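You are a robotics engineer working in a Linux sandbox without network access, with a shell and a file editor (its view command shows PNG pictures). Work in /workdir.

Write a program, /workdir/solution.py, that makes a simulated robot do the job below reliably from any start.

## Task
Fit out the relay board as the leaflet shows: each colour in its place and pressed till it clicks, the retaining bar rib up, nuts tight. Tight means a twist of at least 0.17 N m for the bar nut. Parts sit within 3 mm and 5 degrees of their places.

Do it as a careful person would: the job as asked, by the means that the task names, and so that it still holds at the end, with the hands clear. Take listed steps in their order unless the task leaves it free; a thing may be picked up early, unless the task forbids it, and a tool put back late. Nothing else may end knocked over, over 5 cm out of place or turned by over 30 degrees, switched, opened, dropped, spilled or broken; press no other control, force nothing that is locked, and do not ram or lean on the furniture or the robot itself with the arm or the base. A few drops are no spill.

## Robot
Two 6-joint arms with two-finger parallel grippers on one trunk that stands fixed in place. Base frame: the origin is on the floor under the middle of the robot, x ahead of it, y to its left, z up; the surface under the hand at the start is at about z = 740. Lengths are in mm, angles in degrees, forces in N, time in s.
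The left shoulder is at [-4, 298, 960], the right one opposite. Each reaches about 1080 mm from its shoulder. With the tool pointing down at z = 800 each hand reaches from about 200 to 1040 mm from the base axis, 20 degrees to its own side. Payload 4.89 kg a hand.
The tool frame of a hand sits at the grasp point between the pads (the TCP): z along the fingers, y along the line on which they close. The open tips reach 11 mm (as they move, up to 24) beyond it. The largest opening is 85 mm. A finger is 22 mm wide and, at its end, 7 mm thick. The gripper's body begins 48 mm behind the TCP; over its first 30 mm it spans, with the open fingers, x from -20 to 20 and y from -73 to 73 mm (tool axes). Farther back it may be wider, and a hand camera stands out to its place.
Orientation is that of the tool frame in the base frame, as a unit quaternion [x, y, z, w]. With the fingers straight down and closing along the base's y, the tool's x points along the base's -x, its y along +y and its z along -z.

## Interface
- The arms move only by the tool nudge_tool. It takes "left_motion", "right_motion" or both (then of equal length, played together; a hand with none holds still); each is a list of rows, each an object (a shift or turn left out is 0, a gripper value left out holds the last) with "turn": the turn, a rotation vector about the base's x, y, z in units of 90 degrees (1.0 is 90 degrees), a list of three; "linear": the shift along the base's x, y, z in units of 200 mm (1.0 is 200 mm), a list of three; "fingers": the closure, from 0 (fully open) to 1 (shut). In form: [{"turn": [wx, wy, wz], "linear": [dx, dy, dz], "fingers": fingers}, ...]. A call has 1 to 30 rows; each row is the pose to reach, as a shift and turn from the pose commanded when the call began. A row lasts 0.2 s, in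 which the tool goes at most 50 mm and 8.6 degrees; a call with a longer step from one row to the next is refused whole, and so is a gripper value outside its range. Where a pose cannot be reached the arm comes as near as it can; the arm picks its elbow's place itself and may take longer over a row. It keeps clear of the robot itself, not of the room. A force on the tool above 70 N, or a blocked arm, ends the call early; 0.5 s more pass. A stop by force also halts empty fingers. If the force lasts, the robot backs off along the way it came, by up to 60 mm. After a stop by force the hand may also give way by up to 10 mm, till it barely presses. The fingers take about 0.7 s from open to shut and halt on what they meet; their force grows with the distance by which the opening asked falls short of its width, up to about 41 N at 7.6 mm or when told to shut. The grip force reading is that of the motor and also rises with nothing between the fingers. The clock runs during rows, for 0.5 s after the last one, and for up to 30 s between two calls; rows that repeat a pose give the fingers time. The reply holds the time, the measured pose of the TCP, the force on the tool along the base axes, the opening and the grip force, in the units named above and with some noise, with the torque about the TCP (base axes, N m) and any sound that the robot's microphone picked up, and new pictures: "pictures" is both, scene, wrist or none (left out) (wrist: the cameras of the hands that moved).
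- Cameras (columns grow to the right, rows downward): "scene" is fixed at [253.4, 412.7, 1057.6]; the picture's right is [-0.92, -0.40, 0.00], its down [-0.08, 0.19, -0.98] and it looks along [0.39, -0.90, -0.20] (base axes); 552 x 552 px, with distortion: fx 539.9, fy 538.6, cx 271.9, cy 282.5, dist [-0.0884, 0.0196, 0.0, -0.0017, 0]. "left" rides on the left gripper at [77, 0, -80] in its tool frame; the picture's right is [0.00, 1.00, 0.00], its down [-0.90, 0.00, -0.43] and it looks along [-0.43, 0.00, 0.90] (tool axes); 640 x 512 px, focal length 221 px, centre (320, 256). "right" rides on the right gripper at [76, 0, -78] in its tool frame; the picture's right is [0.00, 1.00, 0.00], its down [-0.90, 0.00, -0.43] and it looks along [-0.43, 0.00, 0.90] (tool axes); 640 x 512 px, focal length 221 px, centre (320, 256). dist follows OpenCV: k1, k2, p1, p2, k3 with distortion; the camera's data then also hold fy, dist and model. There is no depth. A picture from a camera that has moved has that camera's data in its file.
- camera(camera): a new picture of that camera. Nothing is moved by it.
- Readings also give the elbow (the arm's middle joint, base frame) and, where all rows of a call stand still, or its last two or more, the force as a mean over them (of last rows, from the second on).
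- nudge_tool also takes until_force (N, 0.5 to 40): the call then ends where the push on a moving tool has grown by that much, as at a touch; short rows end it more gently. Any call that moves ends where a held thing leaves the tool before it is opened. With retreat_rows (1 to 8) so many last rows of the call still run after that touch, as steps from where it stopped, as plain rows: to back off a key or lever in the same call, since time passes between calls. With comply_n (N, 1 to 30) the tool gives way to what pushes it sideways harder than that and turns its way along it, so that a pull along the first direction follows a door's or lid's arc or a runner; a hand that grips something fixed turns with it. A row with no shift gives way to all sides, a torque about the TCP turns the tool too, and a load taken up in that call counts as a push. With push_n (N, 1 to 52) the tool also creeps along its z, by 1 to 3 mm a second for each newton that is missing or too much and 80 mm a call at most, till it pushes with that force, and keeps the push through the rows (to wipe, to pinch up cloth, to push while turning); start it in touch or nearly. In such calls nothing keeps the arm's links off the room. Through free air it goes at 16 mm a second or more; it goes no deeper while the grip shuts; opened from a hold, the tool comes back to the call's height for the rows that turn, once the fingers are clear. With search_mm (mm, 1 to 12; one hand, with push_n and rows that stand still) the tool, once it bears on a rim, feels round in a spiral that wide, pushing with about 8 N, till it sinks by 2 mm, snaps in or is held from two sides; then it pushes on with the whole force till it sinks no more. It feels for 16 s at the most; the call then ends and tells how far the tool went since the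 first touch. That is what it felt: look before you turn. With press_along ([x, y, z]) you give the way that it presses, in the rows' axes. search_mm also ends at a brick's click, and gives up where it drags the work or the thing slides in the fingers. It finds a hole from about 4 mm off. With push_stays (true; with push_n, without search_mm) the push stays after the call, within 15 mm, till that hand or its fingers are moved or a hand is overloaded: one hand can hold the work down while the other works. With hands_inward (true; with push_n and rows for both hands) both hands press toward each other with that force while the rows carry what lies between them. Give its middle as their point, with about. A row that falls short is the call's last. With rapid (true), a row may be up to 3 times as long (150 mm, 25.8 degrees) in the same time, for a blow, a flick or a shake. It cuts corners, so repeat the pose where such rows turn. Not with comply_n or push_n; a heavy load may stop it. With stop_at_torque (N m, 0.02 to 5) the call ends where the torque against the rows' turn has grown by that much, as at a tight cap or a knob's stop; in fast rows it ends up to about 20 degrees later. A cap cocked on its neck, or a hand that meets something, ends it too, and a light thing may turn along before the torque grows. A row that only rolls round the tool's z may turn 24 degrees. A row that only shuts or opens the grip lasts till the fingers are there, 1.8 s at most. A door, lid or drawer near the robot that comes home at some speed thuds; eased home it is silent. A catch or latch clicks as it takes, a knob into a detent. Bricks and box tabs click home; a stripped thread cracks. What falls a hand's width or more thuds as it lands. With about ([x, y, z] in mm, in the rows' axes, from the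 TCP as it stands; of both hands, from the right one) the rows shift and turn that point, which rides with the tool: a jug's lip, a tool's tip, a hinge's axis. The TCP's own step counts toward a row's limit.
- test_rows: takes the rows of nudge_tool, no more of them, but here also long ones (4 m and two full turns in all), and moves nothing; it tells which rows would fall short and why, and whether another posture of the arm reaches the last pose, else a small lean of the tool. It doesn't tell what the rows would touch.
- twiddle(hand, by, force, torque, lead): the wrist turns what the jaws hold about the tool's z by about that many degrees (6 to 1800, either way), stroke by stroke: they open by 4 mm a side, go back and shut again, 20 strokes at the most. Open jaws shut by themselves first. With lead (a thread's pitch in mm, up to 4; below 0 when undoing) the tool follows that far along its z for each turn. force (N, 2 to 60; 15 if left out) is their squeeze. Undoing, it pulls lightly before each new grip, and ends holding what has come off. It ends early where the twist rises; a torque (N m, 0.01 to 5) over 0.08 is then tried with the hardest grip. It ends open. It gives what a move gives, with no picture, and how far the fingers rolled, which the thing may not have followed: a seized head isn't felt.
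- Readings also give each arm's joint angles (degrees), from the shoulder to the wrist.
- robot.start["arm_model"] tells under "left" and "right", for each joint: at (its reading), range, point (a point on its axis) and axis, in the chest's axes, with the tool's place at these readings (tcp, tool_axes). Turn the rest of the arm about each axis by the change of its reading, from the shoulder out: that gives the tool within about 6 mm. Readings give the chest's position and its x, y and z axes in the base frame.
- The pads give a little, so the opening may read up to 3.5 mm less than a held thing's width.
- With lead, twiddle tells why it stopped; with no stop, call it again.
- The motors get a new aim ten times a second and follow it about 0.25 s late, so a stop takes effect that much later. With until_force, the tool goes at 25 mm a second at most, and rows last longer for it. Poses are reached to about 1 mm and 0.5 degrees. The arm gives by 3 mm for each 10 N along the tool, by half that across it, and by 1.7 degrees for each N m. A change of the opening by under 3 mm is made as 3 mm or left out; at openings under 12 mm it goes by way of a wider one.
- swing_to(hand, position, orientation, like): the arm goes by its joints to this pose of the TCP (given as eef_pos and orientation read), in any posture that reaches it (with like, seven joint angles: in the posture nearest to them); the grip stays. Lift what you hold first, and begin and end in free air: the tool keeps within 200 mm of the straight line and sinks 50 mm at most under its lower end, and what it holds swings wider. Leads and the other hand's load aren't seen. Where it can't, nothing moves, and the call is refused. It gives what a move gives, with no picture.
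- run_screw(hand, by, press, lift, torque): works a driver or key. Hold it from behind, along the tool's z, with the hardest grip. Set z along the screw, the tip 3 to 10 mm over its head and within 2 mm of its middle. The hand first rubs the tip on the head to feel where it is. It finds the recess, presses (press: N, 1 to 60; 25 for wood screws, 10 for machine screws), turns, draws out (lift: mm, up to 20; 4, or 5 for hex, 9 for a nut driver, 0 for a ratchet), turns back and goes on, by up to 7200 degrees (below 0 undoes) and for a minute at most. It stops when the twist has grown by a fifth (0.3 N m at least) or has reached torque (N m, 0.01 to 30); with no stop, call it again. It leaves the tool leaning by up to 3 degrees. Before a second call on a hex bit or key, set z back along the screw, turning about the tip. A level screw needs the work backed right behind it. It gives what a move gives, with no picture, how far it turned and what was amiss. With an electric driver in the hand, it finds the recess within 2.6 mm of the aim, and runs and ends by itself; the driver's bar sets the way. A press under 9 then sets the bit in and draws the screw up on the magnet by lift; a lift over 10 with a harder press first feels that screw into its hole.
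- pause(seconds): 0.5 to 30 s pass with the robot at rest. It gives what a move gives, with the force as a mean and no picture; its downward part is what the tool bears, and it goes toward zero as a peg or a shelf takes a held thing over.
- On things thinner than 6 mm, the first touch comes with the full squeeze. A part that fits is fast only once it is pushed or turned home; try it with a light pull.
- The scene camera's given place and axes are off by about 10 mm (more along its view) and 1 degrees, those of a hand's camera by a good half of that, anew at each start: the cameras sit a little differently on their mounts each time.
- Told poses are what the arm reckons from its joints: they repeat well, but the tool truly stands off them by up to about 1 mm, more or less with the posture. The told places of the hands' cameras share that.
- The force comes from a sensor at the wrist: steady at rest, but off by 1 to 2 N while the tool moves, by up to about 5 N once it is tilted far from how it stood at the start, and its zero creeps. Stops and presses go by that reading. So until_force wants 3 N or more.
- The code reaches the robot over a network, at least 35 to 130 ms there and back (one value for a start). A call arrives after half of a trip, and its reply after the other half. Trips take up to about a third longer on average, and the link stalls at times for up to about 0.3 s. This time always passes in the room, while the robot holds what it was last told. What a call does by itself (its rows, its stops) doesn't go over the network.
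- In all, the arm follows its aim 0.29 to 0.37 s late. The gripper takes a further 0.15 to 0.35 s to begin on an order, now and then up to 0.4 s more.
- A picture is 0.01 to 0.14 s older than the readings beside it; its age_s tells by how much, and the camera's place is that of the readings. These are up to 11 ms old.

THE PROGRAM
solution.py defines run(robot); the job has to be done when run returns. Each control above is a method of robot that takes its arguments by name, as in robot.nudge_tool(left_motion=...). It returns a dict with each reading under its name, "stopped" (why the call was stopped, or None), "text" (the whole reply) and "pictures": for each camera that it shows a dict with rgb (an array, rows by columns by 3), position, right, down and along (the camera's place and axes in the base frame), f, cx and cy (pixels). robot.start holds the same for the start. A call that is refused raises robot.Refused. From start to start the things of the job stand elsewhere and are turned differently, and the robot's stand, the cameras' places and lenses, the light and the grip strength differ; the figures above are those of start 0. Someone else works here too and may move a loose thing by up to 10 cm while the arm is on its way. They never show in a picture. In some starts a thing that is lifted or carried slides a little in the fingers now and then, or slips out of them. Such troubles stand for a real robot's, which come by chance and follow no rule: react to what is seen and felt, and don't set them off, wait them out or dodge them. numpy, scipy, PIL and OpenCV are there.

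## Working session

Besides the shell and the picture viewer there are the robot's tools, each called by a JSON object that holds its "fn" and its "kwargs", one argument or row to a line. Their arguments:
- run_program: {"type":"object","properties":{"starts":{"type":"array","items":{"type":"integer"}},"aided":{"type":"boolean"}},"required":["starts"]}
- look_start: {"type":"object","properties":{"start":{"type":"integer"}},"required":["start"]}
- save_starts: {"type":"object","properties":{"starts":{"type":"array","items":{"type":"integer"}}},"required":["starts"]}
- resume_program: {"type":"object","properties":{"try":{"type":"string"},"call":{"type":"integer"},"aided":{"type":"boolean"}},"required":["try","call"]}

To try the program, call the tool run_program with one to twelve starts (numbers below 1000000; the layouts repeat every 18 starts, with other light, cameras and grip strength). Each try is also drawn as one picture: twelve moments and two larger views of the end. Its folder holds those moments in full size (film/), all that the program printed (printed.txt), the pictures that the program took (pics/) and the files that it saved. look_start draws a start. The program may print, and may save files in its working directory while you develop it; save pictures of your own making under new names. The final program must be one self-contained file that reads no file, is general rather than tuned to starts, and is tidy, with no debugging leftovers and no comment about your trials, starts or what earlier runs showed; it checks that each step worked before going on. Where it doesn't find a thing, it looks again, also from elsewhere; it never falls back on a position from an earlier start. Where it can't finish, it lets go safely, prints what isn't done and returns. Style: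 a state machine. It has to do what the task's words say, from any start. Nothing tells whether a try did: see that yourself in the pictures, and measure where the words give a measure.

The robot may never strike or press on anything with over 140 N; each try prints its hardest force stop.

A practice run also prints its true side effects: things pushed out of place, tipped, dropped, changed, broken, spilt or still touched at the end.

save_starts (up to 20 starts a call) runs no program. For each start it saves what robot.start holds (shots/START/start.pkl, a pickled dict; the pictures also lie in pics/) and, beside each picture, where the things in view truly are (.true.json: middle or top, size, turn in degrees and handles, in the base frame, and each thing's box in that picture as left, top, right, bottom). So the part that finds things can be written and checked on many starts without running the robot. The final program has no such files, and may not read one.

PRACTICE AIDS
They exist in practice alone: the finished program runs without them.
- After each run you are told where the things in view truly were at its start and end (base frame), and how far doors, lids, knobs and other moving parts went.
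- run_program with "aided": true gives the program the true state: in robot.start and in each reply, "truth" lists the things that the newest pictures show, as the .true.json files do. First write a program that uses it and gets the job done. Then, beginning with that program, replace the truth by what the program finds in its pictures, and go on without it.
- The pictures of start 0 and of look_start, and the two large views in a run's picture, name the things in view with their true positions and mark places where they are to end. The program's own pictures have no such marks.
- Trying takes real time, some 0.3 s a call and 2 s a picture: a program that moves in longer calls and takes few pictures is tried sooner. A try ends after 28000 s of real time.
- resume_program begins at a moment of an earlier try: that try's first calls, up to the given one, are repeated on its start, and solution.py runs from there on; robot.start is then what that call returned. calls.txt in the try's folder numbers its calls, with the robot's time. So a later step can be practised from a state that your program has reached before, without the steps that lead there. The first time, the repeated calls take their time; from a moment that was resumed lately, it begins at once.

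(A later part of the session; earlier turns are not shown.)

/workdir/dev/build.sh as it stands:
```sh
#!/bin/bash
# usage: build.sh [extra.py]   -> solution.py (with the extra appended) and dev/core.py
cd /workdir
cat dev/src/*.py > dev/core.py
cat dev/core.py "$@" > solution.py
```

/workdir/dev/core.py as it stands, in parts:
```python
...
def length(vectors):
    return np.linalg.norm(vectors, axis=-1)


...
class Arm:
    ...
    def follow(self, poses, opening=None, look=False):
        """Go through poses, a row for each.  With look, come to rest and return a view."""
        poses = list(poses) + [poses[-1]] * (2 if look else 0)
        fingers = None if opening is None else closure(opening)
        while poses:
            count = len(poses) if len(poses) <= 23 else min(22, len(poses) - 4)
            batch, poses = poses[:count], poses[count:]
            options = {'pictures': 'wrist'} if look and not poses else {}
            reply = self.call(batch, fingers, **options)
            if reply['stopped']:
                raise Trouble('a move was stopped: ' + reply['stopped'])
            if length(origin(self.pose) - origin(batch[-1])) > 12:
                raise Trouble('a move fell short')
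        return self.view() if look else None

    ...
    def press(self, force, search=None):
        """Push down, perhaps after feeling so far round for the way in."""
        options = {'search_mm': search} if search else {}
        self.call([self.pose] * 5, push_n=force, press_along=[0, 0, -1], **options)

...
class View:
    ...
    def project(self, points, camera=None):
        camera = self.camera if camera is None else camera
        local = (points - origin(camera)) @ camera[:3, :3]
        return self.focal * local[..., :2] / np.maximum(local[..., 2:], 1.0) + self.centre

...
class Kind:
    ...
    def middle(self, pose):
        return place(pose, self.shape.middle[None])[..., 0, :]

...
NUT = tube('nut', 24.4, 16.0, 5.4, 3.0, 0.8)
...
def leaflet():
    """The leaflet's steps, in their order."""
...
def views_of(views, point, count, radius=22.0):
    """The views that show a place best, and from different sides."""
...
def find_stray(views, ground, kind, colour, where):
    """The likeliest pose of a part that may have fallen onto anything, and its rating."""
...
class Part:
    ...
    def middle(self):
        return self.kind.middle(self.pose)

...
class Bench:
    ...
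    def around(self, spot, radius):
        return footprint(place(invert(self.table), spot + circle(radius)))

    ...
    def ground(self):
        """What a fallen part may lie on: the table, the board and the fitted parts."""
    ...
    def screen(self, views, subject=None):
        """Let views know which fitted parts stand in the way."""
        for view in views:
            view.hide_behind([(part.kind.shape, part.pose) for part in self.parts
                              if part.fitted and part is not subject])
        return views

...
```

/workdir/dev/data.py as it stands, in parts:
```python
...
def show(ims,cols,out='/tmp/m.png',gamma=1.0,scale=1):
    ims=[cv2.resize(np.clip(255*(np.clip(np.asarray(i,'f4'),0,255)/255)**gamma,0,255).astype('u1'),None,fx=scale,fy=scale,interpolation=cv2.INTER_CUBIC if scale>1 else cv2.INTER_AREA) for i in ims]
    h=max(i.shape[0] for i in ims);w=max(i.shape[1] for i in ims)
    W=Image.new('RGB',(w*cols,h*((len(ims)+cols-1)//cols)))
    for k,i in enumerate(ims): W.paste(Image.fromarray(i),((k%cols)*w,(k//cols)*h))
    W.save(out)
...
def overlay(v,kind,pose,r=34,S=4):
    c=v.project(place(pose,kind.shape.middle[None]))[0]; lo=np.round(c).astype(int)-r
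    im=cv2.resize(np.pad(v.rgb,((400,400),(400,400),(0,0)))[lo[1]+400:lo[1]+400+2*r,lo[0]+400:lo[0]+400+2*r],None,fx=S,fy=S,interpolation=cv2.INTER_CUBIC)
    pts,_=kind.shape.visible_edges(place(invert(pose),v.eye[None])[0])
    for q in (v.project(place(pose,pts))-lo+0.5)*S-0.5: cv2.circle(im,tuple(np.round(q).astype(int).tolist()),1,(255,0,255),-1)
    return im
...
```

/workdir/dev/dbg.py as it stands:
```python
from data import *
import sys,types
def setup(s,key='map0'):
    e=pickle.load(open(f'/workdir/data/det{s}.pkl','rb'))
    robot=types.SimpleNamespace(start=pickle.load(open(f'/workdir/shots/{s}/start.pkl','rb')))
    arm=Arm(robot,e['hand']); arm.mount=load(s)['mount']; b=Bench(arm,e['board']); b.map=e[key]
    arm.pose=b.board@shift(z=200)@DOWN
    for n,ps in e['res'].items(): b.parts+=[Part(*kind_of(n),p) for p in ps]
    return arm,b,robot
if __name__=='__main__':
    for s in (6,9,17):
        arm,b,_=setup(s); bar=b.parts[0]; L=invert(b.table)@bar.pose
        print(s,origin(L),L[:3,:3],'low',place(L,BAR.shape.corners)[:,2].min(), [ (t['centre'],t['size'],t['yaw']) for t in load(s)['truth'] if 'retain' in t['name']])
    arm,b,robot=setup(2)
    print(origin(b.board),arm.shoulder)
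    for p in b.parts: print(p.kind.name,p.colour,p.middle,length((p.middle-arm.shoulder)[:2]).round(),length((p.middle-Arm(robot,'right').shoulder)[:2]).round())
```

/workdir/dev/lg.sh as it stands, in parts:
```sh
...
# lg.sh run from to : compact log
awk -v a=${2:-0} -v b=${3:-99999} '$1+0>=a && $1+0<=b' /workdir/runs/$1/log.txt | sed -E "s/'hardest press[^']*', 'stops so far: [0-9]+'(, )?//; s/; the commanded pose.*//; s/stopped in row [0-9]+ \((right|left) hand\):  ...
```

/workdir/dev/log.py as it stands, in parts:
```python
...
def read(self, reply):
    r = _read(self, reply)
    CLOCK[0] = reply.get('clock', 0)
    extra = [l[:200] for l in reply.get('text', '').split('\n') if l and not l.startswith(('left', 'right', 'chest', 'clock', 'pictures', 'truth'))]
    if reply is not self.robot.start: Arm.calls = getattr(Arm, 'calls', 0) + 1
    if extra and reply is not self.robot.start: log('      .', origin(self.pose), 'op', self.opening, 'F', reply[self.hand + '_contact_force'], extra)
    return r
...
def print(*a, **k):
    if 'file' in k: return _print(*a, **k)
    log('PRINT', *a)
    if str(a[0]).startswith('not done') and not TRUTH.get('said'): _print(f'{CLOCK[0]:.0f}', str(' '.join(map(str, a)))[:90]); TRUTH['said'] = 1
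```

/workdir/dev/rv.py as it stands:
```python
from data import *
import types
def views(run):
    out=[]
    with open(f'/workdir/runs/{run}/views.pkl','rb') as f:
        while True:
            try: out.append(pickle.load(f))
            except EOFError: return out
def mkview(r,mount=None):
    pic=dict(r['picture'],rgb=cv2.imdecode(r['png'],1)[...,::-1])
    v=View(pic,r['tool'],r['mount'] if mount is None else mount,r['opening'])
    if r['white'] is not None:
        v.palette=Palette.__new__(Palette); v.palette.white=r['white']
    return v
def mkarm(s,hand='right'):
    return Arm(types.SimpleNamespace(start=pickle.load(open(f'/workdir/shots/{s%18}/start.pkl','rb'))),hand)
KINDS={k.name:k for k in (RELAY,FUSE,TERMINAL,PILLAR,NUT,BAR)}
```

```bash
cd /workdir && cat > dev/t4.py <<'EOF'
from rv import *
from dbg import setup
arm,b,_=setup(0)
R=views('015_start0')
groups=[]
for r in R:
    if r['state']=='search':
        if groups and groups[-1][-1]['n']==r['n']-1: groups[-1].append(r)
        else: groups.append([r])
ims=[]
for g in groups[:4]:
    kind,colour=KINDS[g[0]['part'][0]],g[0]['part'][1]; b.board=g[0]['board']
    vs=[mkview(r) for r in g]; b.parts=[]
    steps=leaflet(); n={'orange':0,'yellow':5,'grey':9}[colour]
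    b.parts=[Part(s.kind,s.colour,b.board@s.place,fitted=True) for s in steps[:n]]
    spot=kind.middle(g[0]['part'][2])
    for sub in (vs[:3],vs):
        t0=time.time(); b.screen(sub)
        pose,r=find_stray(sub,b.ground(),kind,colour,b.around(spot,190)&b.map.open_top)
        ts=[t for x in g for t in x['truth'] if t['name'].startswith(f'{colour} {kind.name}')]
        print(colour,kind.name,len(sub),round(r,2),pose is not None and (kind.middle(pose),pose[2,:3]),[t['centre'] for t in ts][:2],round(time.time()-t0))
        if pose is not None: ims+=[overlay(v,kind,pose,30,3) for v in views_of(sub,kind.middle(pose),3)]
        if len(vs)==3: break
show(ims,6,gamma=0.8)
EOF
dev/py dev/t4.py
```

```text
orange relay 3 1.11 (array([ 599.26, -208.17,  759.84]), array([ 0., -0.,  1.])) [[600.0, -208.0, 760.0], [485.0, -123.0, 750.0]] 2
orange relay 11 1.11 (array([ 599.27, -208.18,  759.87]), array([ 0., -0.,  1.])) [[600.0, -208.0, 760.0], [485.0, -123.0, 750.0]] 3
yellow fuse 3 1.24 (array([ 782.83, -418.85,  747.08]), array([1.  , 0.03, 0.07])) [[784.0, -420.0, 746.0], [784.0, -420.0, 746.0]] 2
yellow fuse 3 1.24 (array([ 822.97, -349.65,  746.76]), array([1.  , 0.01, 0.1 ])) [[824.0, -350.0, 746.0], [824.0, -350.0, 746.0]] 2
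grey terminal 3 0.7 (array([ 712.28, -781.56,  747.84]), array([ 1.  , -0.  ,  0.05])) [[714.0, -783.0, 748.0], [714.0, -783.0, 748.0]] 12
grey terminal 11 0.78 (array([ 712.42, -781.66,  747.91]), array([1.  , 0.  , 0.08])) [[714.0, -783.0, 748.0], [714.0, -783.0, 748.0]] 16
```

View /tmp/m.png

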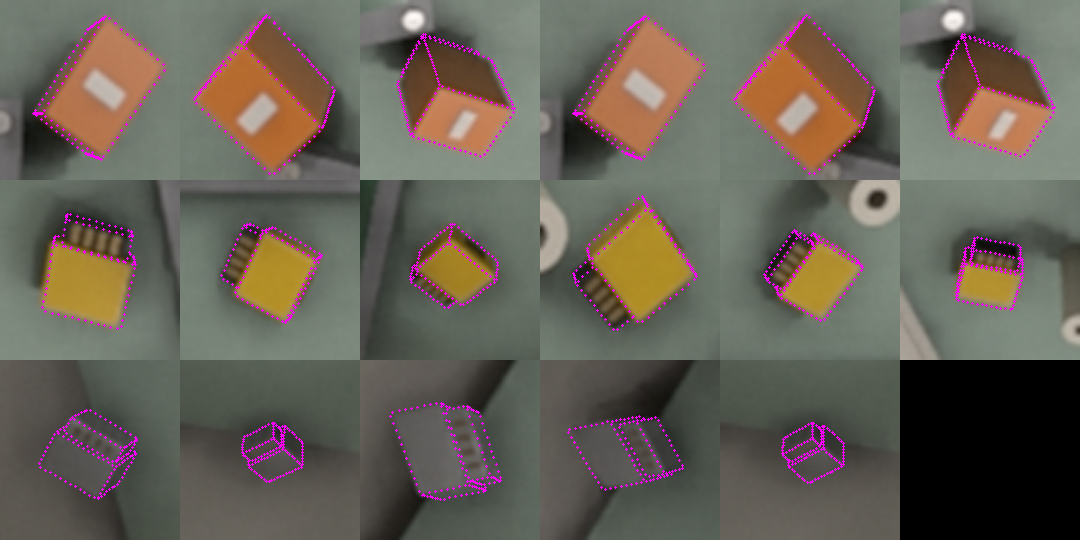

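```bash
cd /workdir && cp -r dev/src bak/src_04 && dev/build.sh dev/log.py dev/stress.py && python3 -c "import ast;ast.parse(open('solution.py').read())"
```

```text
(no output)
```

{"fn": "run_program", "kwargs": {
  "starts": [109,111,112,113,114,117,119,123,124,125],
  "aided": true
}}

```text
start 109: the program ran to its end; ended at 2051 s after 560 calls; force stops 0; side effects: none; picture: runs/017_start109/film.png
truly, at the start (base frame, mm): retaining bar middle [577.0, -500.0, 758.0], turned 132.0 degrees; pillar middle [499.0, -713.0, 762.0], turned -132.0 degrees; pillar middle [462.0, -662.0, 762.0], turned -103.0 degrees; orange relay middle [739.0, -264.0, 750.0], turned -3.0 degrees; blue relay middle [729.0, -325.0, 750.0], turned 108.0 degrees; blue relay middle [618.0, -174.0, 750.0], turned 80.0 degrees; orange relay middle [539.0, -97.0, 750.0], turned -11.0 degrees; red fuse plug middle [754.0, -463.0, 746.0], turned 61.0 degrees; yellow fuse plug middle [441.0, -141.0, 746.0], turned -107.0 degrees; brown fuse plug middle [720.0, -150.0, 746.0], turned -10.0 degrees; green terminal block middle [441.0, -569.0, 748.0], turned 39.0 degrees; green terminal block middle [539.0, -688.0, 748.0], turned -90.0 degrees; grey terminal block middle [665.0, -651.0, 748.0], turned 135.0 degrees; green terminal block middle [428.0, -470.0, 748.0], turned 98.0 degrees; bar nut middle [720.0, -729.0, 748.0], turned 164.0 degrees; bar nut middle [737.0, -655.0, 748.0], turned -83.0 degrees
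truly, at the end (base frame, mm): 
2051 not done: metal bar on the pillars

start 111: the program ran to its end; ended at 4494 s after 729 calls; force stops 0; side effects: none; picture: runs/017_start111/film.png
truly, at the start (base frame, mm): retaining bar middle [448.0, -393.0, 747.0], turned 83.0 degrees; pillar middle [534.0, -227.0, 762.0], turned 150.0 degrees; pillar middle [504.0, -575.0, 762.0], turned 132.0 degrees; orange relay middle [569.0, -104.0, 750.0], turned 39.0 degrees; blue relay middle [742.0, -332.0, 750.0], turned -159.0 degrees; blue relay middle [715.0, -144.0, 750.0], turned -106.0 degrees; orange relay middle [614.0, 22.0, 750.0], turned 165.0 degrees; red fuse plug middle [642.0, -42.0, 746.0], turned -125.0 degrees; yellow fuse plug middle [529.0, -395.0, 746.0], turned 172.0 degrees; brown fuse plug middle [776.0, -267.0, 746.0], turned 2.0 degrees; green terminal block middle [635.0, -494.0, 748.0], turned 156.0 degrees; green terminal block middle [634.0, -600.0, 748.0], turned 0.0 degrees; grey terminal block middle [650.0, -553.0, 748.0], turned -13.0 degrees; green terminal block middle [727.0, -434.0, 748.0], turned -141.0 degrees; bar nut middle [705.0, -583.0, 748.0], turned -79.0 degrees; bar nut middle [783.0, -422.0, 748.0], turned 171.0 degrees
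truly, at the end (base frame, mm): retaining bar middle [672.0, -309.0, 806.0], turned 90.0 degrees; pillar middle [672.0, -202.0, 776.0], turned 151.0 degrees; pillar middle [672.0, -418.0, 776.0], turned 173.0 degrees; orange relay middle [672.0, -239.0, 775.0], turned -89.0 degrees; blue relay middle [672.0, -334.0, 775.0], turned -90.0 degrees; blue relay middle [672.0, -286.0, 775.0], turned 90.0 degrees; orange relay middle [672.0, -382.0, 775.0], turned -90.0 degrees; red fuse plug middle [625.0, -255.0, 767.0], turned 91.0 degrees; yellow fuse plug middle [625.0, -310.0, 767.0], turned 90.0 degrees; brown fuse plug middle [625.0, -365.0, 767.0], turned -89.0 degrees; green terminal block middle [582.0, -232.0, 766.0], turned -90.0 degrees; green terminal block middle [582.0, -388.0, 766.0], turned -90.0 degrees; grey terminal block middle [582.0, -336.0, 766.0], turned -90.0 degrees; green terminal block middle [582.0, -284.0, 766.0], turned -90.0 degrees; bar nut middle [672.0, -418.0, 812.0], turned -149.0 degrees; bar nut middle [672.0, -202.0, 812.0], turned 168.0 degrees
4494 not done: black nut on the right stud

start 112: the simulator could not run this start; take another

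start 113: the program ran to its end; ended at 2136 s after 585 calls; force stops 0; side effects: none; picture: runs/017_start113/film.png
truly, at the start (base frame, mm): retaining bar middle [700.0, -293.0, 756.0], turned 100.0 degrees; pillar middle [690.0, -501.0, 762.0], turned -36.0 degrees; pillar middle [882.0, -521.0, 762.0], turned -169.0 degrees; orange relay middle [733.0, -133.0, 750.0], turned 46.0 degrees; blue relay middle [629.0, -203.0, 750.0], turned 118.0 degrees; blue relay middle [1030.0, -28.0, 750.0], turned -104.0 degrees; orange relay middle [785.0, -32.0, 750.0], turned 40.0 degrees; red fuse plug middle [874.0, -97.0, 746.0], turned -107.0 degrees; yellow fuse plug middle [654.0, -78.0, 746.0], turned -90.0 degrees; brown fuse plug middle [830.0, -159.0, 746.0], turned -19.0 degrees; green terminal block middle [750.0, -597.0, 748.0], turned 91.0 degrees; green terminal block middle [778.0, -665.0, 748.0], turned 61.0 degrees; grey terminal block middle [929.0, -574.0, 748.0], turned -21.0 degrees; green terminal block middle [921.0, -380.0, 748.0], turned -2.0 degrees; bar nut middle [674.0, -445.0, 748.0], turned 70.0 degrees; bar nut middle [703.0, -589.0, 748.0], turned -80.0 degrees
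truly, at the end (base frame, mm): retaining bar middle [696.0, -294.0, 756.0], turned 101.0 degrees; pillar middle [872.0, -202.0, 776.0], turned -6.0 degrees; pillar middle [854.0, -546.0, 747.0], turned -9.0 degrees; orange relay middle [872.0, -238.0, 774.0], turned 90.0 degrees; blue relay middle [872.0, -286.0, 775.0], turned 90.0 degrees; blue relay middle [872.0, -334.0, 775.0], turned -90.0 degrees; orange relay middle [871.0, -382.0, 775.0], turned 91.0 degrees; red fuse plug middle [825.0, -255.0, 767.0], turned -90.0 degrees; yellow fuse plug middle [825.0, -310.0, 767.0], turned -90.0 degrees; brown fuse plug middle [825.0, -365.0, 767.0], turned -89.0 degrees; green terminal block middle [782.0, -284.0, 766.0], turned -90.0 degrees; green terminal block middle [782.0, -388.0, 766.0], turned 90.0 degrees; grey terminal block middle [782.0, -336.0, 766.0], turned 90.0 degrees; green terminal block middle [782.0, -232.0, 766.0], turned 90.0 degrees; bar nut middle [674.0, -445.0, 748.0], turned 70.0 degrees; bar nut middle [703.0, -589.0, 748.0], turned -80.0 degrees
2136 not done: white pillar on the right stud

start 114: the simulator could not run this start; take another

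start 117: the program ran to its end; ended at 3473 s after 552 calls; force stops 0; side effects: none; picture: runs/017_start117/film.png
truly, at the start (base frame, mm): retaining bar middle [598.0, -454.0, 753.0], turned -2.0 degrees; pillar middle [791.0, -601.0, 762.0], turned -160.0 degrees; pillar middle [763.0, -285.0, 762.0], turned 17.0 degrees; orange relay middle [855.0, -18.0, 750.0], turned 4.0 degrees; blue relay middle [670.0, -9.0, 750.0], turned 28.0 degrees; blue relay middle [703.0, -81.0, 750.0], turned 158.0 degrees; orange relay middle [528.0, -297.0, 750.0], turned -115.0 degrees; red fuse plug middle [575.0, -71.0, 746.0], turned -128.0 degrees; yellow fuse plug middle [576.0, 12.0, 746.0], turned 115.0 degrees; brown fuse plug middle [509.0, -8.0, 746.0], turned 72.0 degrees; green terminal block middle [638.0, -538.0, 748.0], turned -96.0 degrees; green terminal block middle [547.0, -687.0, 748.0], turned 70.0 degrees; grey terminal block middle [484.0, -116.0, 748.0], turned -36.0 degrees; green terminal block middle [474.0, -546.0, 748.0], turned -55.0 degrees; bar nut middle [747.0, -513.0, 748.0], turned 160.0 degrees; bar nut middle [757.0, -558.0, 748.0], turned 93.0 degrees
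truly, at the end (base frame, mm): retaining bar middle [672.0, -310.0, 806.0], turned 90.0 degrees; pillar middle [672.0, -419.0, 776.0], turned -174.0 degrees; pillar middle [672.0, -202.0, 776.0], turned -113.0 degrees; orange relay middle [672.0, -238.0, 774.0], turned 91.0 degrees; blue relay middle [672.0, -334.0, 774.0], turned 90.0 degrees; blue relay middle [672.0, -286.0, 774.0], turned 90.0 degrees; orange relay middle [672.0, -382.0, 774.0], turned -90.0 degrees; red fuse plug middle [625.0, -255.0, 767.0], turned -90.0 degrees; yellow fuse plug middle [625.0, -310.0, 767.0], turned 90.0 degrees; brown fuse plug middle [625.0, -365.0, 767.0], turned -90.0 degrees; green terminal block middle [582.0, -232.0, 766.0], turned -90.0 degrees; green terminal block middle [582.0, -388.0, 766.0], turned -90.0 degrees; grey terminal block middle [582.0, -336.0, 766.0], turned -90.0 degrees; green terminal block middle [582.0, -284.0, 766.0], turned -90.0 degrees; bar nut middle [672.0, -202.0, 812.0], turned 138.0 degrees; bar nut middle [757.0, -558.0, 748.0], turned 93.0 degrees
3473 not done: black nut on the left stud

start 119: the simulator could not run this start; take another

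start 123: the program ran to its end; ended at 3137 s after 769 calls; force stops 0; side effects: none; picture: runs/017_start123/film.png
truly, at the start (base frame, mm): retaining bar middle [604.0, -390.0, 761.0], turned 90.0 degrees; pillar middle [572.0, -700.0, 762.0], turned 45.0 degrees; pillar middle [658.0, -529.0, 762.0], turned 8.0 degrees; orange relay middle [680.0, -201.0, 750.0], turned 77.0 degrees; blue relay middle [594.0, -119.0, 750.0], turned -131.0 degrees; blue relay middle [711.0, -124.0, 750.0], turned -132.0 degrees; orange relay middle [522.0, -240.0, 750.0], turned -59.0 degrees; red fuse plug middle [463.0, -218.0, 746.0], turned 3.0 degrees; yellow fuse plug middle [533.0, -98.0, 746.0], turned 101.0 degrees; brown fuse plug middle [462.0, -123.0, 746.0], turned 129.0 degrees; green terminal block middle [743.0, -344.0, 748.0], turned 53.0 degrees; green terminal block middle [528.0, -580.0, 748.0], turned -175.0 degrees; grey terminal block middle [499.0, -495.0, 748.0], turned 75.0 degrees; green terminal block middle [436.0, -661.0, 748.0], turned -56.0 degrees; bar nut middle [499.0, -325.0, 748.0], turned -160.0 degrees; bar nut middle [731.0, -493.0, 748.0], turned -92.0 degrees
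truly, at the end (base frame, mm): retaining bar middle [672.0, -361.0, 806.0], turned 90.0 degrees; pillar middle [672.0, -468.0, 776.0], turned 74.0 degrees; pillar middle [672.0, -252.0, 776.0], turned -141.0 degrees; orange relay middle [672.0, -432.0, 774.0], turned -90.0 degrees; blue relay middle [672.0, -384.0, 774.0], turned 90.0 degrees; blue relay middle [672.0, -336.0, 774.0], turned 90.0 degrees; orange relay middle [671.0, -288.0, 775.0], turned 91.0 degrees; red fuse plug middle [625.0, -305.0, 767.0], turned -90.0 degrees; yellow fuse plug middle [625.0, -360.0, 767.0], turned 90.0 degrees; brown fuse plug middle [625.0, -415.0, 767.0], turned 91.0 degrees; green terminal block middle [582.0, -282.0, 766.0], turned -90.0 degrees; green terminal block middle [582.0, -334.0, 766.0], turned -90.0 degrees; grey terminal block middle [582.0, -386.0, 766.0], turned 90.0 degrees; green terminal block middle [582.0, -438.0, 766.0], turned -90.0 degrees; bar nut middle [672.0, -252.0, 812.0], turned -113.0 degrees; bar nut middle [672.0, -468.0, 812.0], turned 168.0 degrees

start 124: the program ran to its end; ended at 2050 s after 509 calls; force stops 0; side effects: none; picture: runs/017_start124/film.png
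truly, at the start (base frame, mm): retaining bar middle [565.0, -204.0, 761.0], turned 40.0 degrees; pillar middle [542.0, -434.0, 762.0], turned 94.0 degrees; pillar middle [719.0, -376.0, 762.0], turned 143.0 degrees; orange relay middle [769.0, -429.0, 750.0], turned 8.0 degrees; blue relay middle [591.0, -42.0, 750.0], turned -108.0 degrees; blue relay middle [728.0, -118.0, 750.0], turned 133.0 degrees; orange relay middle [755.0, -5.0, 750.0], turned 108.0 degrees; red fuse plug middle [530.0, -362.0, 746.0], turned -39.0 degrees; yellow fuse plug middle [684.0, -11.0, 746.0], turned 60.0 degrees; brown fuse plug middle [509.0, -75.0, 746.0], turned 144.0 degrees; green terminal block middle [534.0, -516.0, 748.0], turned -2.0 degrees; green terminal block middle [763.0, -375.0, 748.0], turned -52.0 degrees; grey terminal block middle [532.0, -631.0, 748.0], turned 27.0 degrees; green terminal block middle [589.0, -660.0, 748.0], turned 160.0 degrees; bar nut middle [469.0, -497.0, 748.0], turned 110.0 degrees; bar nut middle [634.0, -519.0, 748.0], turned 70.0 degrees
truly, at the end (base frame, mm): retaining bar middle [672.0, -310.0, 806.0], turned -90.0 degrees; pillar middle [672.0, -418.0, 776.0], turned 95.0 degrees; pillar middle [672.0, -201.0, 776.0], turned 159.0 degrees; orange relay middle [672.0, -382.0, 775.0], turned -90.0 degrees; blue relay middle [672.0, -334.0, 775.0], turned -90.0 degrees; blue relay middle [672.0, -286.0, 775.0], turned -90.0 degrees; orange relay middle [672.0, -238.0, 774.0], turned -89.0 degrees; red fuse plug middle [625.0, -255.0, 767.0], turned -90.0 degrees; yellow fuse plug middle [625.0, -310.0, 767.0], turned -90.0 degrees; brown fuse plug middle [625.0, -365.0, 767.0], turned -90.0 degrees; green terminal block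 middle [582.0, -232.0, 766.0], turned -89.0 degrees; green terminal block middle [582.0, -284.0, 766.0], turned -90.0 degrees; grey terminal block middle [582.0, -336.0, 766.0], turned -90.0 degrees; green terminal block middle [582.0, -388.0, 766.0], turned -90.0 degrees; bar nut middle [672.0, -418.0, 812.0], turned 113.0 degrees; bar nut middle [672.0, -202.0, 812.0], turned -28.0 degrees

start 125: the program ran to its end; ended at 1991 s after 535 calls; force stops 0; side effects: none; picture: runs/017_start125/film.png
truly, at the start (base frame, mm): retaining bar middle [512.0, -363.0, 749.0], turned 83.0 degrees; pillar middle [592.0, -204.0, 762.0], turned -54.0 degrees; pillar middle [622.0, -509.0, 762.0], turned 8.0 degrees; orange relay middle [811.0, -399.0, 750.0], turned -166.0 degrees; blue relay middle [714.0, -92.0, 750.0], turned -15.0 degrees; blue relay middle [736.0, -152.0, 750.0], turned 27.0 degrees; orange relay middle [607.0, -100.0, 750.0], turned 75.0 degrees; red fuse plug middle [666.0, -148.0, 746.0], turned 45.0 degrees; yellow fuse plug middle [569.0, -33.0, 746.0], turned 132.0 degrees; brown fuse plug middle [651.0, 40.0, 746.0], turned 32.0 degrees; green terminal block middle [583.0, -367.0, 748.0], turned 42.0 degrees; green terminal block middle [773.0, -496.0, 748.0], turned -113.0 degrees; grey terminal block middle [589.0, -267.0, 748.0], turned -179.0 degrees; green terminal block middle [759.0, -552.0, 748.0], turned 158.0 degrees; bar nut middle [600.0, -584.0, 748.0], turned 34.0 degrees; bar nut middle [782.0, -218.0, 748.0], turned -117.0 degrees
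truly, at the end (base frame, mm): retaining bar middle [512.0, -363.0, 749.0], turned 83.0 degrees; pillar middle [592.0, -204.0, 762.0], turned -54.0 degrees; pillar middle [602.0, -515.0, 762.0], turned 11.0 degrees; orange relay middle [722.0, -382.0, 775.0], turned 90.0 degrees; blue relay middle [722.0, -285.0, 775.0], turned 90.0 degrees; blue relay middle [722.0, -334.0, 775.0], turned -90.0 degrees; orange relay middle [722.0, -238.0, 775.0], turned -90.0 degrees; red fuse plug middle [675.0, -255.0, 767.0], turned -90.0 degrees; yellow fuse plug middle [675.0, -310.0, 767.0], turned -90.0 degrees; brown fuse plug middle [675.0, -365.0, 767.0], turned -90.0 degrees; green terminal block middle [584.0, -368.0, 748.0], turned 42.0 degrees; green terminal block middle [632.0, -232.0, 766.0], turned -90.0 degrees; grey terminal block middle [636.0, -333.0, 769.0], turned 90.0 degrees; green terminal block middle [632.0, -284.0, 766.0], turned 90.0 degrees; bar nut middle [600.0, -584.0, 748.0], turned 34.0 degrees; bar nut middle [782.0, -218.0, 748.0], turned -117.0 degrees
1991 not done: grey terminal in X3
```

```bash
cd /workdir; ls runs | grep 017; for s in 112 114 119; do ls runs/017_start$s 2>/dev/null; tail -2 runs/017_start$s/log.txt 2>/dev/null | cut -c1-200; done; dmesg 2>/dev/null | tail -3; df -h /workdir | tail -1; for s in 109 111 113 117 123 124 125; do echo "== $s"; grep -a "DROP\|RAISED\|SKIP" runs/017_start$s/log.txt | sed -E "s/Trouble\(//; s/a move was stopped: //; s/ +/ /g" | cut -c1-95; done
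```

```text
017_start109
017_start111
017_start112
017_start113
017_start114
017_start117
017_start119
017_start123
017_start124
017_start125
log.txt
pics
printed.txt
solution.py
views.pkl
   31.2 calibrate_camera [ 610.5 -283.   874.5] op 85.3 [3.2s #8]
   69.0       . [ 740.6 -309.7  763.9] op 0.0 F [-0.1, -0.3, 0.6] ["stopped in row 20 (right hand): the force on the tool changed by as much as was asked; the commanded pose now lies on the row's line
log.txt
pics
printed.txt
solution.py
views.pkl
   29.7 calibrate_camera [ 654.6 -285.1  879.5] op 85.3 [2.6s #8]
   64.5       . [ 790.6 -308.2  764.1] op 0.0 F [-0.4, -0.7, 0.5] ["stopped in row 16 (right hand): the force on the tool changed by as much as was asked; the commanded pose now lies on the row's line
log.txt
pics
printed.txt
solution.py
views.pkl
   29.1 calibrate_camera [ 603.  -282.6  882. ] op 85.2 [2.3s #8]
   66.1       . [ 739.9 -310.4  763.1] op 0.0 F [-0.3, 0.5, 0.8] ["stopped in row 20 (right hand): the force on the tool changed by as much as was asked; the commanded pose now lies on the row's line,
/dev/vda        252G  5.0G   77G   7% /
== 109
 200.4 DROP orange relay at [ 28.8 89. 140.4]
 455.0 DROP blue relay at [ 41.6 23.6 104.9]
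 615.6 DROP blue relay at [ 36.5 56.8 139.6]
 955.5 DROP brown fuse at [ -5.3 -55.2 124.9]
 1193.3 DROP green terminal at [-48.1 25.6 96.2]
 1518.2 DROP white pillar at [ 42.3 108.5 144. ]
 1722.7 DROP metal bar at [ 26.4 -53. 132.4]
 1768.4 make_room RAISED 'there is no way to take the metal bar') call 517
 1811.9 make_room RAISED 'there is no way to take the metal bar') call 524
 1854.2 make_room RAISED 'there is no way to take the metal bar') call 531
 1897.6 make_room RAISED 'there is no way to take the metal bar') call 538
 1947.0 make_room RAISED 'there is no way to take the metal bar') call 545
 1988.9 make_room RAISED 'there is no way to take the metal bar') call 552
 2044.3 make_room RAISED 'there is no way to take the metal bar') call 559
== 111
 299.7 DROP blue relay at [ 34.8 13.5 139.9]
 342.3 approach RAISED 'the blue relay is not where it was') call 99
 386.1 approach RAISED 'the blue relay is not where it was') call 107
 428.4 approach RAISED 'the blue relay is not where it was') call 115
 472.9 approach RAISED 'the blue relay is not where it was') call 123
 518.0 approach RAISED 'the blue relay is not where it was') call 131
 805.2 DROP red fuse at [-4.9 54.5 98.1]
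 1003.5 DROP yellow fuse at [-4.4 -0.6 98.1]
 1373.7 DROP green terminal at [-55.8 -11.6 94.6]
 1669.6 DROP green terminal at [-46.5 -77.7 96.7]
 1830.3 DROP white pillar at [ 42.4 -107.9 143.8]
 2173.6 DROP black nut at [ 42.3 -107.9 138.8]
 2503.8 tighten RAISED 'the nut did not seat') call 585
 2816.6 tighten RAISED 'the nut did not seat') call 606
 3130.4 tighten RAISED 'the nut did not seat') call 627
 3444.0 tighten RAISED 'the nut did not seat') call 648
 3758.2 tighten RAISED 'the nut did not seat') call 669
 4121.9 tighten RAISED 'the nut did not seat') call 693
 4482.8 tighten RAISED 'the nut did not seat') call 725
== 113
 254.1 make_room RAISED 'there is no way to take the blue relay') call 72
 305.9 make_room RAISED 'there is no way to take the blue relay') call 83
 530.4 DROP orange relay at [ 41.8 -72.2 103.9]
 755.7 approach RAISED 'the yellow fuse is not where it was') call 206
 851.4 DROP yellow fuse at [-39.7 67. 92.3]
 1156.7 DROP green terminal at [-63.9 110.3 93.3]
 1459.5 DROP grey terminal at [-74.7 77.2 90. ]
 1656.2 DROP green terminal at [-67.2 21.1 91.4]
 1835.6 DROP white pillar at [ 47.2 -51.1 141.8]
 1906.5 make_room RAISED 'there is no way to take the white pillar') call 535
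 1935.8 make_room RAISED 'there is no way to take the white pillar') call 542
 1967.2 make_room RAISED 'there is no way to take the white pillar') call 549
 1999.9 make_room RAISED 'there is no way to take the white pillar') call 556
 2031.2 make_room RAISED 'there is no way to take the white pillar') call 563
 2063.1 make_room RAISED 'there is no way to take the white pillar') call 570
 2096.6 make_room RAISED 'there is no way to take the white pillar') call 577
 2128.0 make_room RAISED 'there is no way to take the white pillar') call 584
== 117
 866.4 DROP green terminal at [-47.3 -77.8 97.1]
 955.7 DROP white pillar at [ 41.6 108. 144.1]
 1258.0 DROP black nut at [ 42.4 107.6 139.8]
 1614.7 tighten RAISED 'the nut did not seat') call 418
 1917.4 tighten RAISED 'the nut did not seat') call 440
 2226.2 tighten RAISED 'the nut did not seat') call 461
 2528.9 tighten RAISED 'the nut did not seat') call 482
 2832.9 tighten RAISED 'the nut did not seat') call 503
 3138.8 tighten RAISED 'the nut did not seat') call 525
 3461.0 tighten RAISED 'the nut did not seat') call 547
== 123
 199.0 DROP orange relay at [ 41.6 71.7 105.6]
 353.5 take RAISED 'the fingers shut to 0 mm, not on the blue relay') call 109
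 428.0 DROP blue relay at [ 42.7 24.5 121.7]
 645.5 approach RAISED 'the blue relay is not where it was') call 185
 747.3 approach RAISED 'the blue relay is not where it was') call 205
 858.3 approach RAISED 'the blue relay is not where it was') call 225
 956.0 study RAISED 'the blue relay is not where it seemed to be') call 244
 1058.1 approach RAISED 'the blue relay is not where it was') call 263
 1161.9 approach RAISED 'the blue relay is not where it was') call 283
 1262.6 approach RAISED 'the blue relay is not where it was') call 303
 1510.6 DROP orange relay at [ 41.7 -71.5 104.6]
 1663.8 approach RAISED 'the red fuse is not where it was') call 413
 2039.1 DROP green terminal at [-44.9 86.4 95.4]
 2342.5 DROP green terminal at [-55.4 -94.8 95.5]
 2426.3 DROP white pillar at [ 36.7 -10.1 142.5]
 2665.6 take RAISED 'the fingers shut to 28 mm, not on the black nut') call 720
 2911.7 DROP black nut at [ 41.7 -108.2 138.8]
== 124
 357.4 DROP blue relay at [ 42.3 -24.5 104.4]
 526.0 take RAISED 'the fingers shut to 0 mm, not on the red fuse') call 150
 725.8 DROP yellow fuse at [-4.9 -0.3 97.8]
 974.4 DROP green terminal at [-47.3 78.6 96.8]
 1236.4 DROP grey terminal at [-47.5 -25.6 96.6]
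 1361.3 DROP green terminal at [-47.3 -78.2 96.8]
 1537.8 DROP metal bar at [ -5.9 72.1 128.5]
== 125
 152.1 approach RAISED 'the blue relay is not where it was') call 43
 428.1 DROP orange relay at [ 42.8 -71.4 122.7]
 626.7 DROP red fuse at [-3.8 54.8 97.3]
 824.5 DROP yellow fuse at [-4. 0.5 97.9]
 1170.1 DROP green terminal at [-37.2 -6.2 97.1]
 1330.1 DROP grey terminal at [-47.6 -26.1 97.6]
 1463.6 fit RAISED 'the grey terminal in X3 did not go home') call 405
 1550.1 fit RAISED 'the grey terminal in X3 did not go home') call 426
 1638.6 fit RAISED 'the grey terminal in X3 did not go home') call 447
 1724.7 fit RAISED 'the grey terminal in X3 did not go home') call 468
 1810.2 fit RAISED 'the grey terminal in X3 did not go home') call 489
 1896.0 fit RAISED 'the grey terminal in X3 did not go home') call 510
 1982.4 fit RAISED 'the grey terminal in X3 did not go home') call 531
```

```bash
cd /workdir && cat > dev/lg.sh <<'EOF'
#!/bin/bash
# lg.sh run from to : compact log
awk -v a=${2:-0} -v b=${3:-99999} '$1+0>=a && $1+0<=b' /workdir/runs/$1/log.txt | sed -E "s/'hardest press[^']*', 'stops so far: [0-9]+'(, )?//; s/; the commanded pose.*//; s/stopped in row [0-9]+ \((right|left) hand\): //; s/the force on the tool changed by as much as was asked/TOUCH/; s/it sank and bears again, or is held from two sides/SANK/; s/the (right|left) tool went since the first touch/went/; s/ +/ /g; s/\[[0-9.]+s (#[0-9]+)\]/\1/; s/\[ /[/g; s/ \]/]/g; s/\. / /g; s/\.\]/]/g" | grep -v '\[\]$' | grep -av "PRINT\|^ *[0-9.]* \(approach\|take\|carry\|recover\|search\|check\|set_down\|choose\) \[" | cut -c1-${W:-150}
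EOF
dev/lg.sh 017_start111 2170 2560; echo; dev/lg.sh 017_start125 1325 1480
```

```text
 2173.6 DROP black nut at [42.3 -107.9 138.8]
 2188.7 find_stray black nut v198 1.04 at [89.7 -143.6 8.1] z-row [0.0, 0.0, 1.0] err [-1.1 -0.3 -0.1]
 2205.4 fit_flat black nut v201 1.03 at [90.3 -143.4 8] z-row [0.0, 0.0, 1.0] err [-0.6 -0.1 -0.1]
 2205.4 fit_freely black nut v201 1.02 at [90.2 -143.4 8.1] z-row [0.0, -0.0, 1.0] err [-0.6 -0.1 -0.1]
 2205.4 study flat True #571
 2205.4 choose black nut at [90 -143 8] up 1.0 w24 gap8 lean 0>0 FINAL #571
 2209.4 refine approach nut v204 1.05 shift [-0.1 1.8 0] turn [0 0 0] err [-0.7 1.7 -0.1]
 2223.1 refine carry nut v205 1.22 shift [-5.5 0 8] turn [0 18.9 0] err [3.1 -0.9 -7.5]
 2229.7  [672.7 -418.7 843.7] op 24.8 F [-0.1, 1.0, 0.9] ["TOUCH
 2235.5  [670 -417.5 831.2] op 24.8 F [-0.3, 0.8, 1.5] ['went: [-2.6, 1.1, -12.3]', 'SANK
 2235.5 fit black nut off [3 0.5 -0.2] #580
 2301.9  [671.6 -418.3 832.4] op 37.4 F [-0.3, 0.4, -0.1] ['fingers rolled: 1050.0', 'strokes: 7']
 2366.2  [671.9 -417.7 833.5] op 36.8 F [-0.3, 0.3, -0.6] ['fingers rolled: 900.0', 'strokes: 6']
 2430.1  [672.1 -417.8 834.4] op 36.4 F [-0.6, 0.6, -0.5] ['fingers rolled: 900.0', 'strokes: 6']
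 2492.3  [672.5 -417.8 834.8] op 35.3 F [-0.6, 0.6, -0.5] ['fingers rolled: 900.0', 'strokes: 6']
 2503.8  [672.3 -417.9 840.2] op 23.1 F [-1.2, 0.1, -0.8] ['fingers rolled: -300.0', 'strokes: 2', 'stopped: it has come off its thread and is still h
 2503.8 tighten RAISED Trouble('the nut did not seat') call 585
 2506.9 put_aside black nut at [43 -108 120] up 1.0 w24 gap8 lean 0>0 to [40 -200] up 1 #587
 2510.7 refine carry nut v206 1.17 shift [-1.3 -0 5.6] turn [-0 12.4 -0] err [-0.3 0.9 -2.2]
 2517.5  [670.4 -509.8 771] op 23.1 F [-0.3, 0.2, 0.8] ["TOUCH
 2521.4 choose black nut at [40 -200 8] up 1.0 w24 gap8 lean 0>0 FINAL #592
 2523.5 refine approach nut v207 1.05 shift [1.2 -1.9 0] turn [0 0 0] err [1.3 -2.6 -0.1]
 2538.9 refine carry nut v208 1.23 shift [-8.9 0 11.6] turn [0 8.6 0] err [5.3 -1.1 -11.3]
 2545.1  [672.5 -419 843.2] op 23.1 F [-0.5, 0.2, 0.3] ["TOUCH
 2551.0  [669.3 -417 831] op 23.1 F [-0.7, 0.6, 1.7] ['went: [-3.1, 2.0, -12.3]', 'SANK
 2551.0 fit black nut off [3.3 0.8 -0.3] #601

 1330.1 DROP grey terminal at [-47.6 -26.1 97.6]
 1347.7 find_stray grey terminal v119 0.94 at [-108.2 -30.3 14.4] z-row [0.87, -0.06, -0.5] err [1.9 -4.1 3.1]
 1366.3 fit_flat grey terminal v122 0.92 at [-108.9 -29.2 8] z-row [1.0, 0.0, 0.0] err [1.3 -3 -3.3]
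 1366.3 fit_freely grey terminal v122 0.91 at [-109 -31.3 14.8] z-row [0.82, 0.12, -0.56] err [1.1 -5.1 3.5]
 1366.3 study flat True #380
 1366.3 choose grey terminal at [-109 -29 8] up 0.0 w23 gap8 lean 25>65 to [-100 180] up 1 #380
 1373.3 refine approach terminal v125 0.82 shift [0.2 -5.2 0] turn [0 0 -2.4] err [1.5 -8.2 -3.3]
 1392.3 refine carry terminal v126 0.95 shift [6.3 -0 -4.5] turn [-0 -0.2 0] err [0.2 -1.9 -1]
 1403.1  [575.8 -110.6 760.5] op 23.2 F [-1.4, 1.1, 2.0] ["TOUCH
 1407.0 choose grey terminal at [-100 180 12] up 1.0 w23 gap8 lean 0>0 FINAL #391
 1411.0 refine approach terminal v127 0.88 shift [0.2 3.2 0] turn [0 0 0.1] err [0.3 0.4 4.4]
 1426.5 refine carry terminal v128 1.01 shift [1.9 0 9] turn [0 -5.5 -0] err [-2.2 -0.3 -5.1]
 1433.4  [633.3 -336.7 795.5] op 23.2 F [-0.5, -0.3, 0.6] ["TOUCH
 1441.6  [625.5 -330.6 795] op 22.8 F [-1.2, -3.5, 8.9] ['went: [-7.9, 6.1, -0.5]']
 1448.8  [633.3 -336.6 795.1] op 22.8 F [-0.3, -0.2, 0.5] ["TOUCH
 1462.3  [622.5 -331.8 794.4] op 22.8 F [-0.5, -3.7, 8.6] ['went: [-10.9, 4.8, -0.8]']
 1463.6 fit RAISED Trouble('the grey terminal in X3 did not go home') call 405
 1467.8 put_aside grey terminal at [-47 -25 74] up 1.0 w23 gap8 lean 1>0 to [-0 -200] up 1 #407
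 1471.3 refine carry terminal v129 0.89 shift [2.8 0 6.5] turn [0 -6.3 0] err [-2.1 0.6 -2.7]
```

```bash
cd /workdir && dev/lg.sh 017_start111 295 390; echo; dev/lg.sh 017_start123 425 760
```

```text
 299.7  [665 -297.2 879.7] op 38.8 F [0.0, -0.2, 0.2] ['heard: thud']
 299.7 DROP blue relay at [34.8 13.5 139.9]
 316.5 find_stray blue relay v32 0.88 at [36.7 22.7 74.8] z-row [0.01, 0.17, -0.98] err [-5.1 -2 39.7]
 334.5 fit_flat blue relay v35 0.29 at [41.8 32.1 10.5] z-row [1.0, 0.0, 0.0] err [0 7.4 -24.7]
 334.5 fit_freely blue relay v35 0.91 at [37.5 23.3 81.8] z-row [-0.06, 0.06, -1.0] err [-4.3 -1.4 46.6]
 334.5 study flat False #98
 334.5 choose blue relay at [37 23 82] up -1.0 w28 gap8 lean 39>55 to [-35 180] up 0 #98
 342.3 refine approach relay v38 0.76 shift [0.2 -0 0.1] turn [-0 0.1 0.1] err [-4.3 -1.2 46.5]
 342.3 approach RAISED Trouble('the blue relay is not where it was') call 99
 360.1 find_stray blue relay v39 0.91 at [37.2 24.2 74.8] z-row [0.0, 0.15, -0.99] err [-4.6 -0.5 39.6]
 377.9 fit_flat blue relay v42 0.53 at [38.7 15.7 14] z-row [0.0, 1.0, 0.0] err [-3 -9 -21.2]
 377.9 fit_freely blue relay v42 0.91 at [37.9 23.9 80] z-row [-0.07, 0.09, -0.99] err [-3.8 -0.7 44.8]
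 377.9 study flat False #106
 377.9 choose blue relay at [38 24 80] up -1.0 w28 gap8 lean 39>55 to [-35 180] up 0 #106
 386.1 refine approach relay v45 0.75 shift [0.1 0 -0.2] turn [0.4 0.3 0.2] err [-3.8 -0.6 45]
 386.1 approach RAISED Trouble('the blue relay is not where it was') call 107

 428.0 DROP blue relay at [42.7 24.5 121.7]
 486.7 find_stray blue relay v53 1.04 at [-151.6 534.1 32.3] z-row [0.44, -0.21, 0.87] err [22.4 377.8 22.6]
 515.9 fit_flat blue relay v64 1.34 at [150.4 294.8 10.5] z-row [1.0, 0.0, 0.0] err [0.7 -0.2 0.8]
 515.9 fit_freely blue relay v64 1.35 at [150.4 294.8 11] z-row [1.0, 0.02, 0.01] err [0.8 -0.2 1.2]
 515.9 study flat True #149
 515.9 choose blue relay at [150 295 10] up 0.0 w28 gap8 lean 5>5 to [10 202] up 0 #149
 523.9 refine approach relay v67 1.37 shift [0.3 0.4 0] turn [-0 0 -0.7] err [1 0.2 0.8]
 536.8 refine carry relay v68 1.36 shift [-0.8 0 1] turn [-0 2.2 -0] err [-0.1 -0.1 -0.1]
 545.1  [653.5 -136.6 770.1] op 27.9 F [0.5, 0.0, -0.2] ["TOUCH
 549.0 choose blue relay at [20 220 10] up 0.0 w28 gap8 lean 25>65 to [0 200] up 1 #159
 551.5 refine approach relay v69 1.34 shift [-0 -0.1 0] turn [0 0 0.4] err [0.1 0.1 0.8]
 569.4 refine carry relay v70 1.34 shift [-1 0 1.6] turn [-0 0.3 0] err [0 -1.1 -0.3]
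 576.6  [639.8 -145.4 773.2] op 27.9 F [0.5, -0.2, 1.4] ["TOUCH
 580.4 choose blue relay at [0 200 20] up 1.0 w28 gap8 lean 0>0 FINAL #170
 584.3 refine approach relay v71 1.31 shift [0 -0.6 0] turn [0 0 -0] err [0.1 -0.2 0.5]
 598.2 refine carry relay v72 1.35 shift [-1.8 0 2.6] turn [0 0.9 -0] err [0.1 1.4 -2.2]
 605.0  [672.6 -336.6 802.3] op 27.9 F [0.1, -0.5, 0.3] ["TOUCH
 615.4  [672.5 -337.7 785.4] op 27.9 F [-1.0, -0.3, 4.9] ['went: [-0.3, -1.3, -16.5]', 'heard: snap', 'SANK
 615.4 fit blue relay off [1.5 0.3 10.8] #179
 620.2 refine check relay v73 1.27 shift [-0.4 0.7 0] turn [0 0 0] err [0.4 -0 0.5]
 638.1 fit_flat blue relay v74 0.77 at [-155.2 542.7 20.2] z-row [0.0, 0.0, 1.0] err [18.8 386.4 10.5]
 638.1 fit_freely blue relay v74 0.95 at [-155.7 548.1 28] z-row [-0.43, -0.01, 0.9] err [18.3 391.9 18.3]
 638.1 study flat False #184
 638.1 choose blue relay at [-156 548 28] up 0.9 w28 gap8 lean 10>35 to [-60 340] up 1 #184
 645.5 refine approach relay v77 0.91 shift [-0 -0.5 -0.2] turn [1.5 -0.8 0.8] err [18.8 391.8 18.1]
 645.5 approach RAISED Trouble('the blue relay is not where it was') call 185
 711.2 find_stray blue relay v81 1.06 at [-151.3 535.8 30.7] z-row [0.43, -0.21, 0.88] err [22.6 379.6 21]
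 741.0 fit_flat blue relay v92 0.94 at [-148.8 546.3 10.5] z-row [1.0, 0.0, 0.0] err [25.2 390 0.8]
 741.0 fit_freely blue relay v92 0.94 at [-148.8 546.1 11] z-row [1.0, -0.03, -0.0] err [25.2 389.9 1.2]
 741.0 study flat True #204
 741.0 choose blue relay at [-149 546 10] up 0.0 w41 gap8 lean 15>15 to [-82 330] up 0 #204
 747.3 refine approach relay v95 0.89 shift [-0.1 0.6 0] turn [0 0 0.1] err [25.1 390.6 0.8]
 747.3 approach RAISED Trouble('the blue relay is not where it was') call 205
```

```bash
cd /workdir && cat > dev/t5.py <<'EOF'
from rv import *
ims=[]
def crop(v,p,r=22,S=5):
    c=np.round(v.project(np.array([p],float))[0]).astype(int)
    return cv2.resize(np.pad(v.rgb,((400,400),(400,400),(0,0)))[c[1]+400-r:c[1]+400+r,c[0]+400-r:c[0]+400+r],None,fx=S,fy=S,interpolation=cv2.INTER_CUBIC)
for run in ('017_start111','017_start117','017_start123'):
    R=[r for r in views(run) if r['state']=='approach' and r['part'][0]=='nut']
    print(run,[(r['n'],round(r['clock'])) for r in R])
    for r in R[:5]+R[:1]*(5-len(R[:5])):
        t=min([t for t in r['truth'] if 'nut' in t['name']],key=lambda t:length(NUT.middle(r['part'][2])-t['centre']))
        ims.append(crop(mkview(r),t['centre'],30,4))
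        if run.endswith('111'): print(t)
show(ims,5,gamma=0.6)
EOF
dev/py dev/t5.py
```

```text
017_start111 [(194, 1964), (197, 2160), (204, 2209), (207, 2524), (210, 2836), (213, 3150), (216, 3464), (219, 3778), (227, 4164), (229, 4190)]
{'name': 'bar nut', 'centre': [783.0, -422.0, 748.0], 'size': [25.0, 25.0, 16.0], 'yaw': 171.0, 'tilt': 0, 'foot_top_z': [740.0, 756.0]}
{'name': 'bar nut', 'centre': [705.0, -583.0, 748.0], 'size': [25.0, 25.0, 16.0], 'yaw': -79.0, 'tilt': 0, 'foot_top_z': [740.0, 756.0]}
{'name': 'bar nut', 'centre': [721.0, -454.0, 748.0], 'size': [25.0, 25.0, 16.0], 'yaw': -37.0, 'tilt': 180, 'foot_top_z': [740.0, 756.0]}
{'name': 'bar nut', 'centre': [670.0, -510.0, 748.0], 'size': [25.0, 25.0, 16.0], 'yaw': 128.0, 'tilt': 180, 'foot_top_z': [740.0, 756.0]}
{'name': 'bar nut', 'centre': [670.0, -510.0, 748.0], 'size': [25.0, 25.0, 16.0], 'yaw': 127.0, 'tilt': 180, 'foot_top_z': [740.0, 756.0]}
017_start117 [(111, 1243), (118, 1298), (120, 1331), (123, 1634), (126, 1941), (129, 2244), (132, 2549), (135, 2853), (138, 3158)]Traceback (most recent call last):
  File "/workdir/dev/t5.py", line 10, in <module>
    t=min([t for t in r['truth'] if 'nut' in t['name']],key=lambda t:length(NUT.middle(r['part'][2])-t['centre']))
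ValueError: min() iterable argument is empty
```

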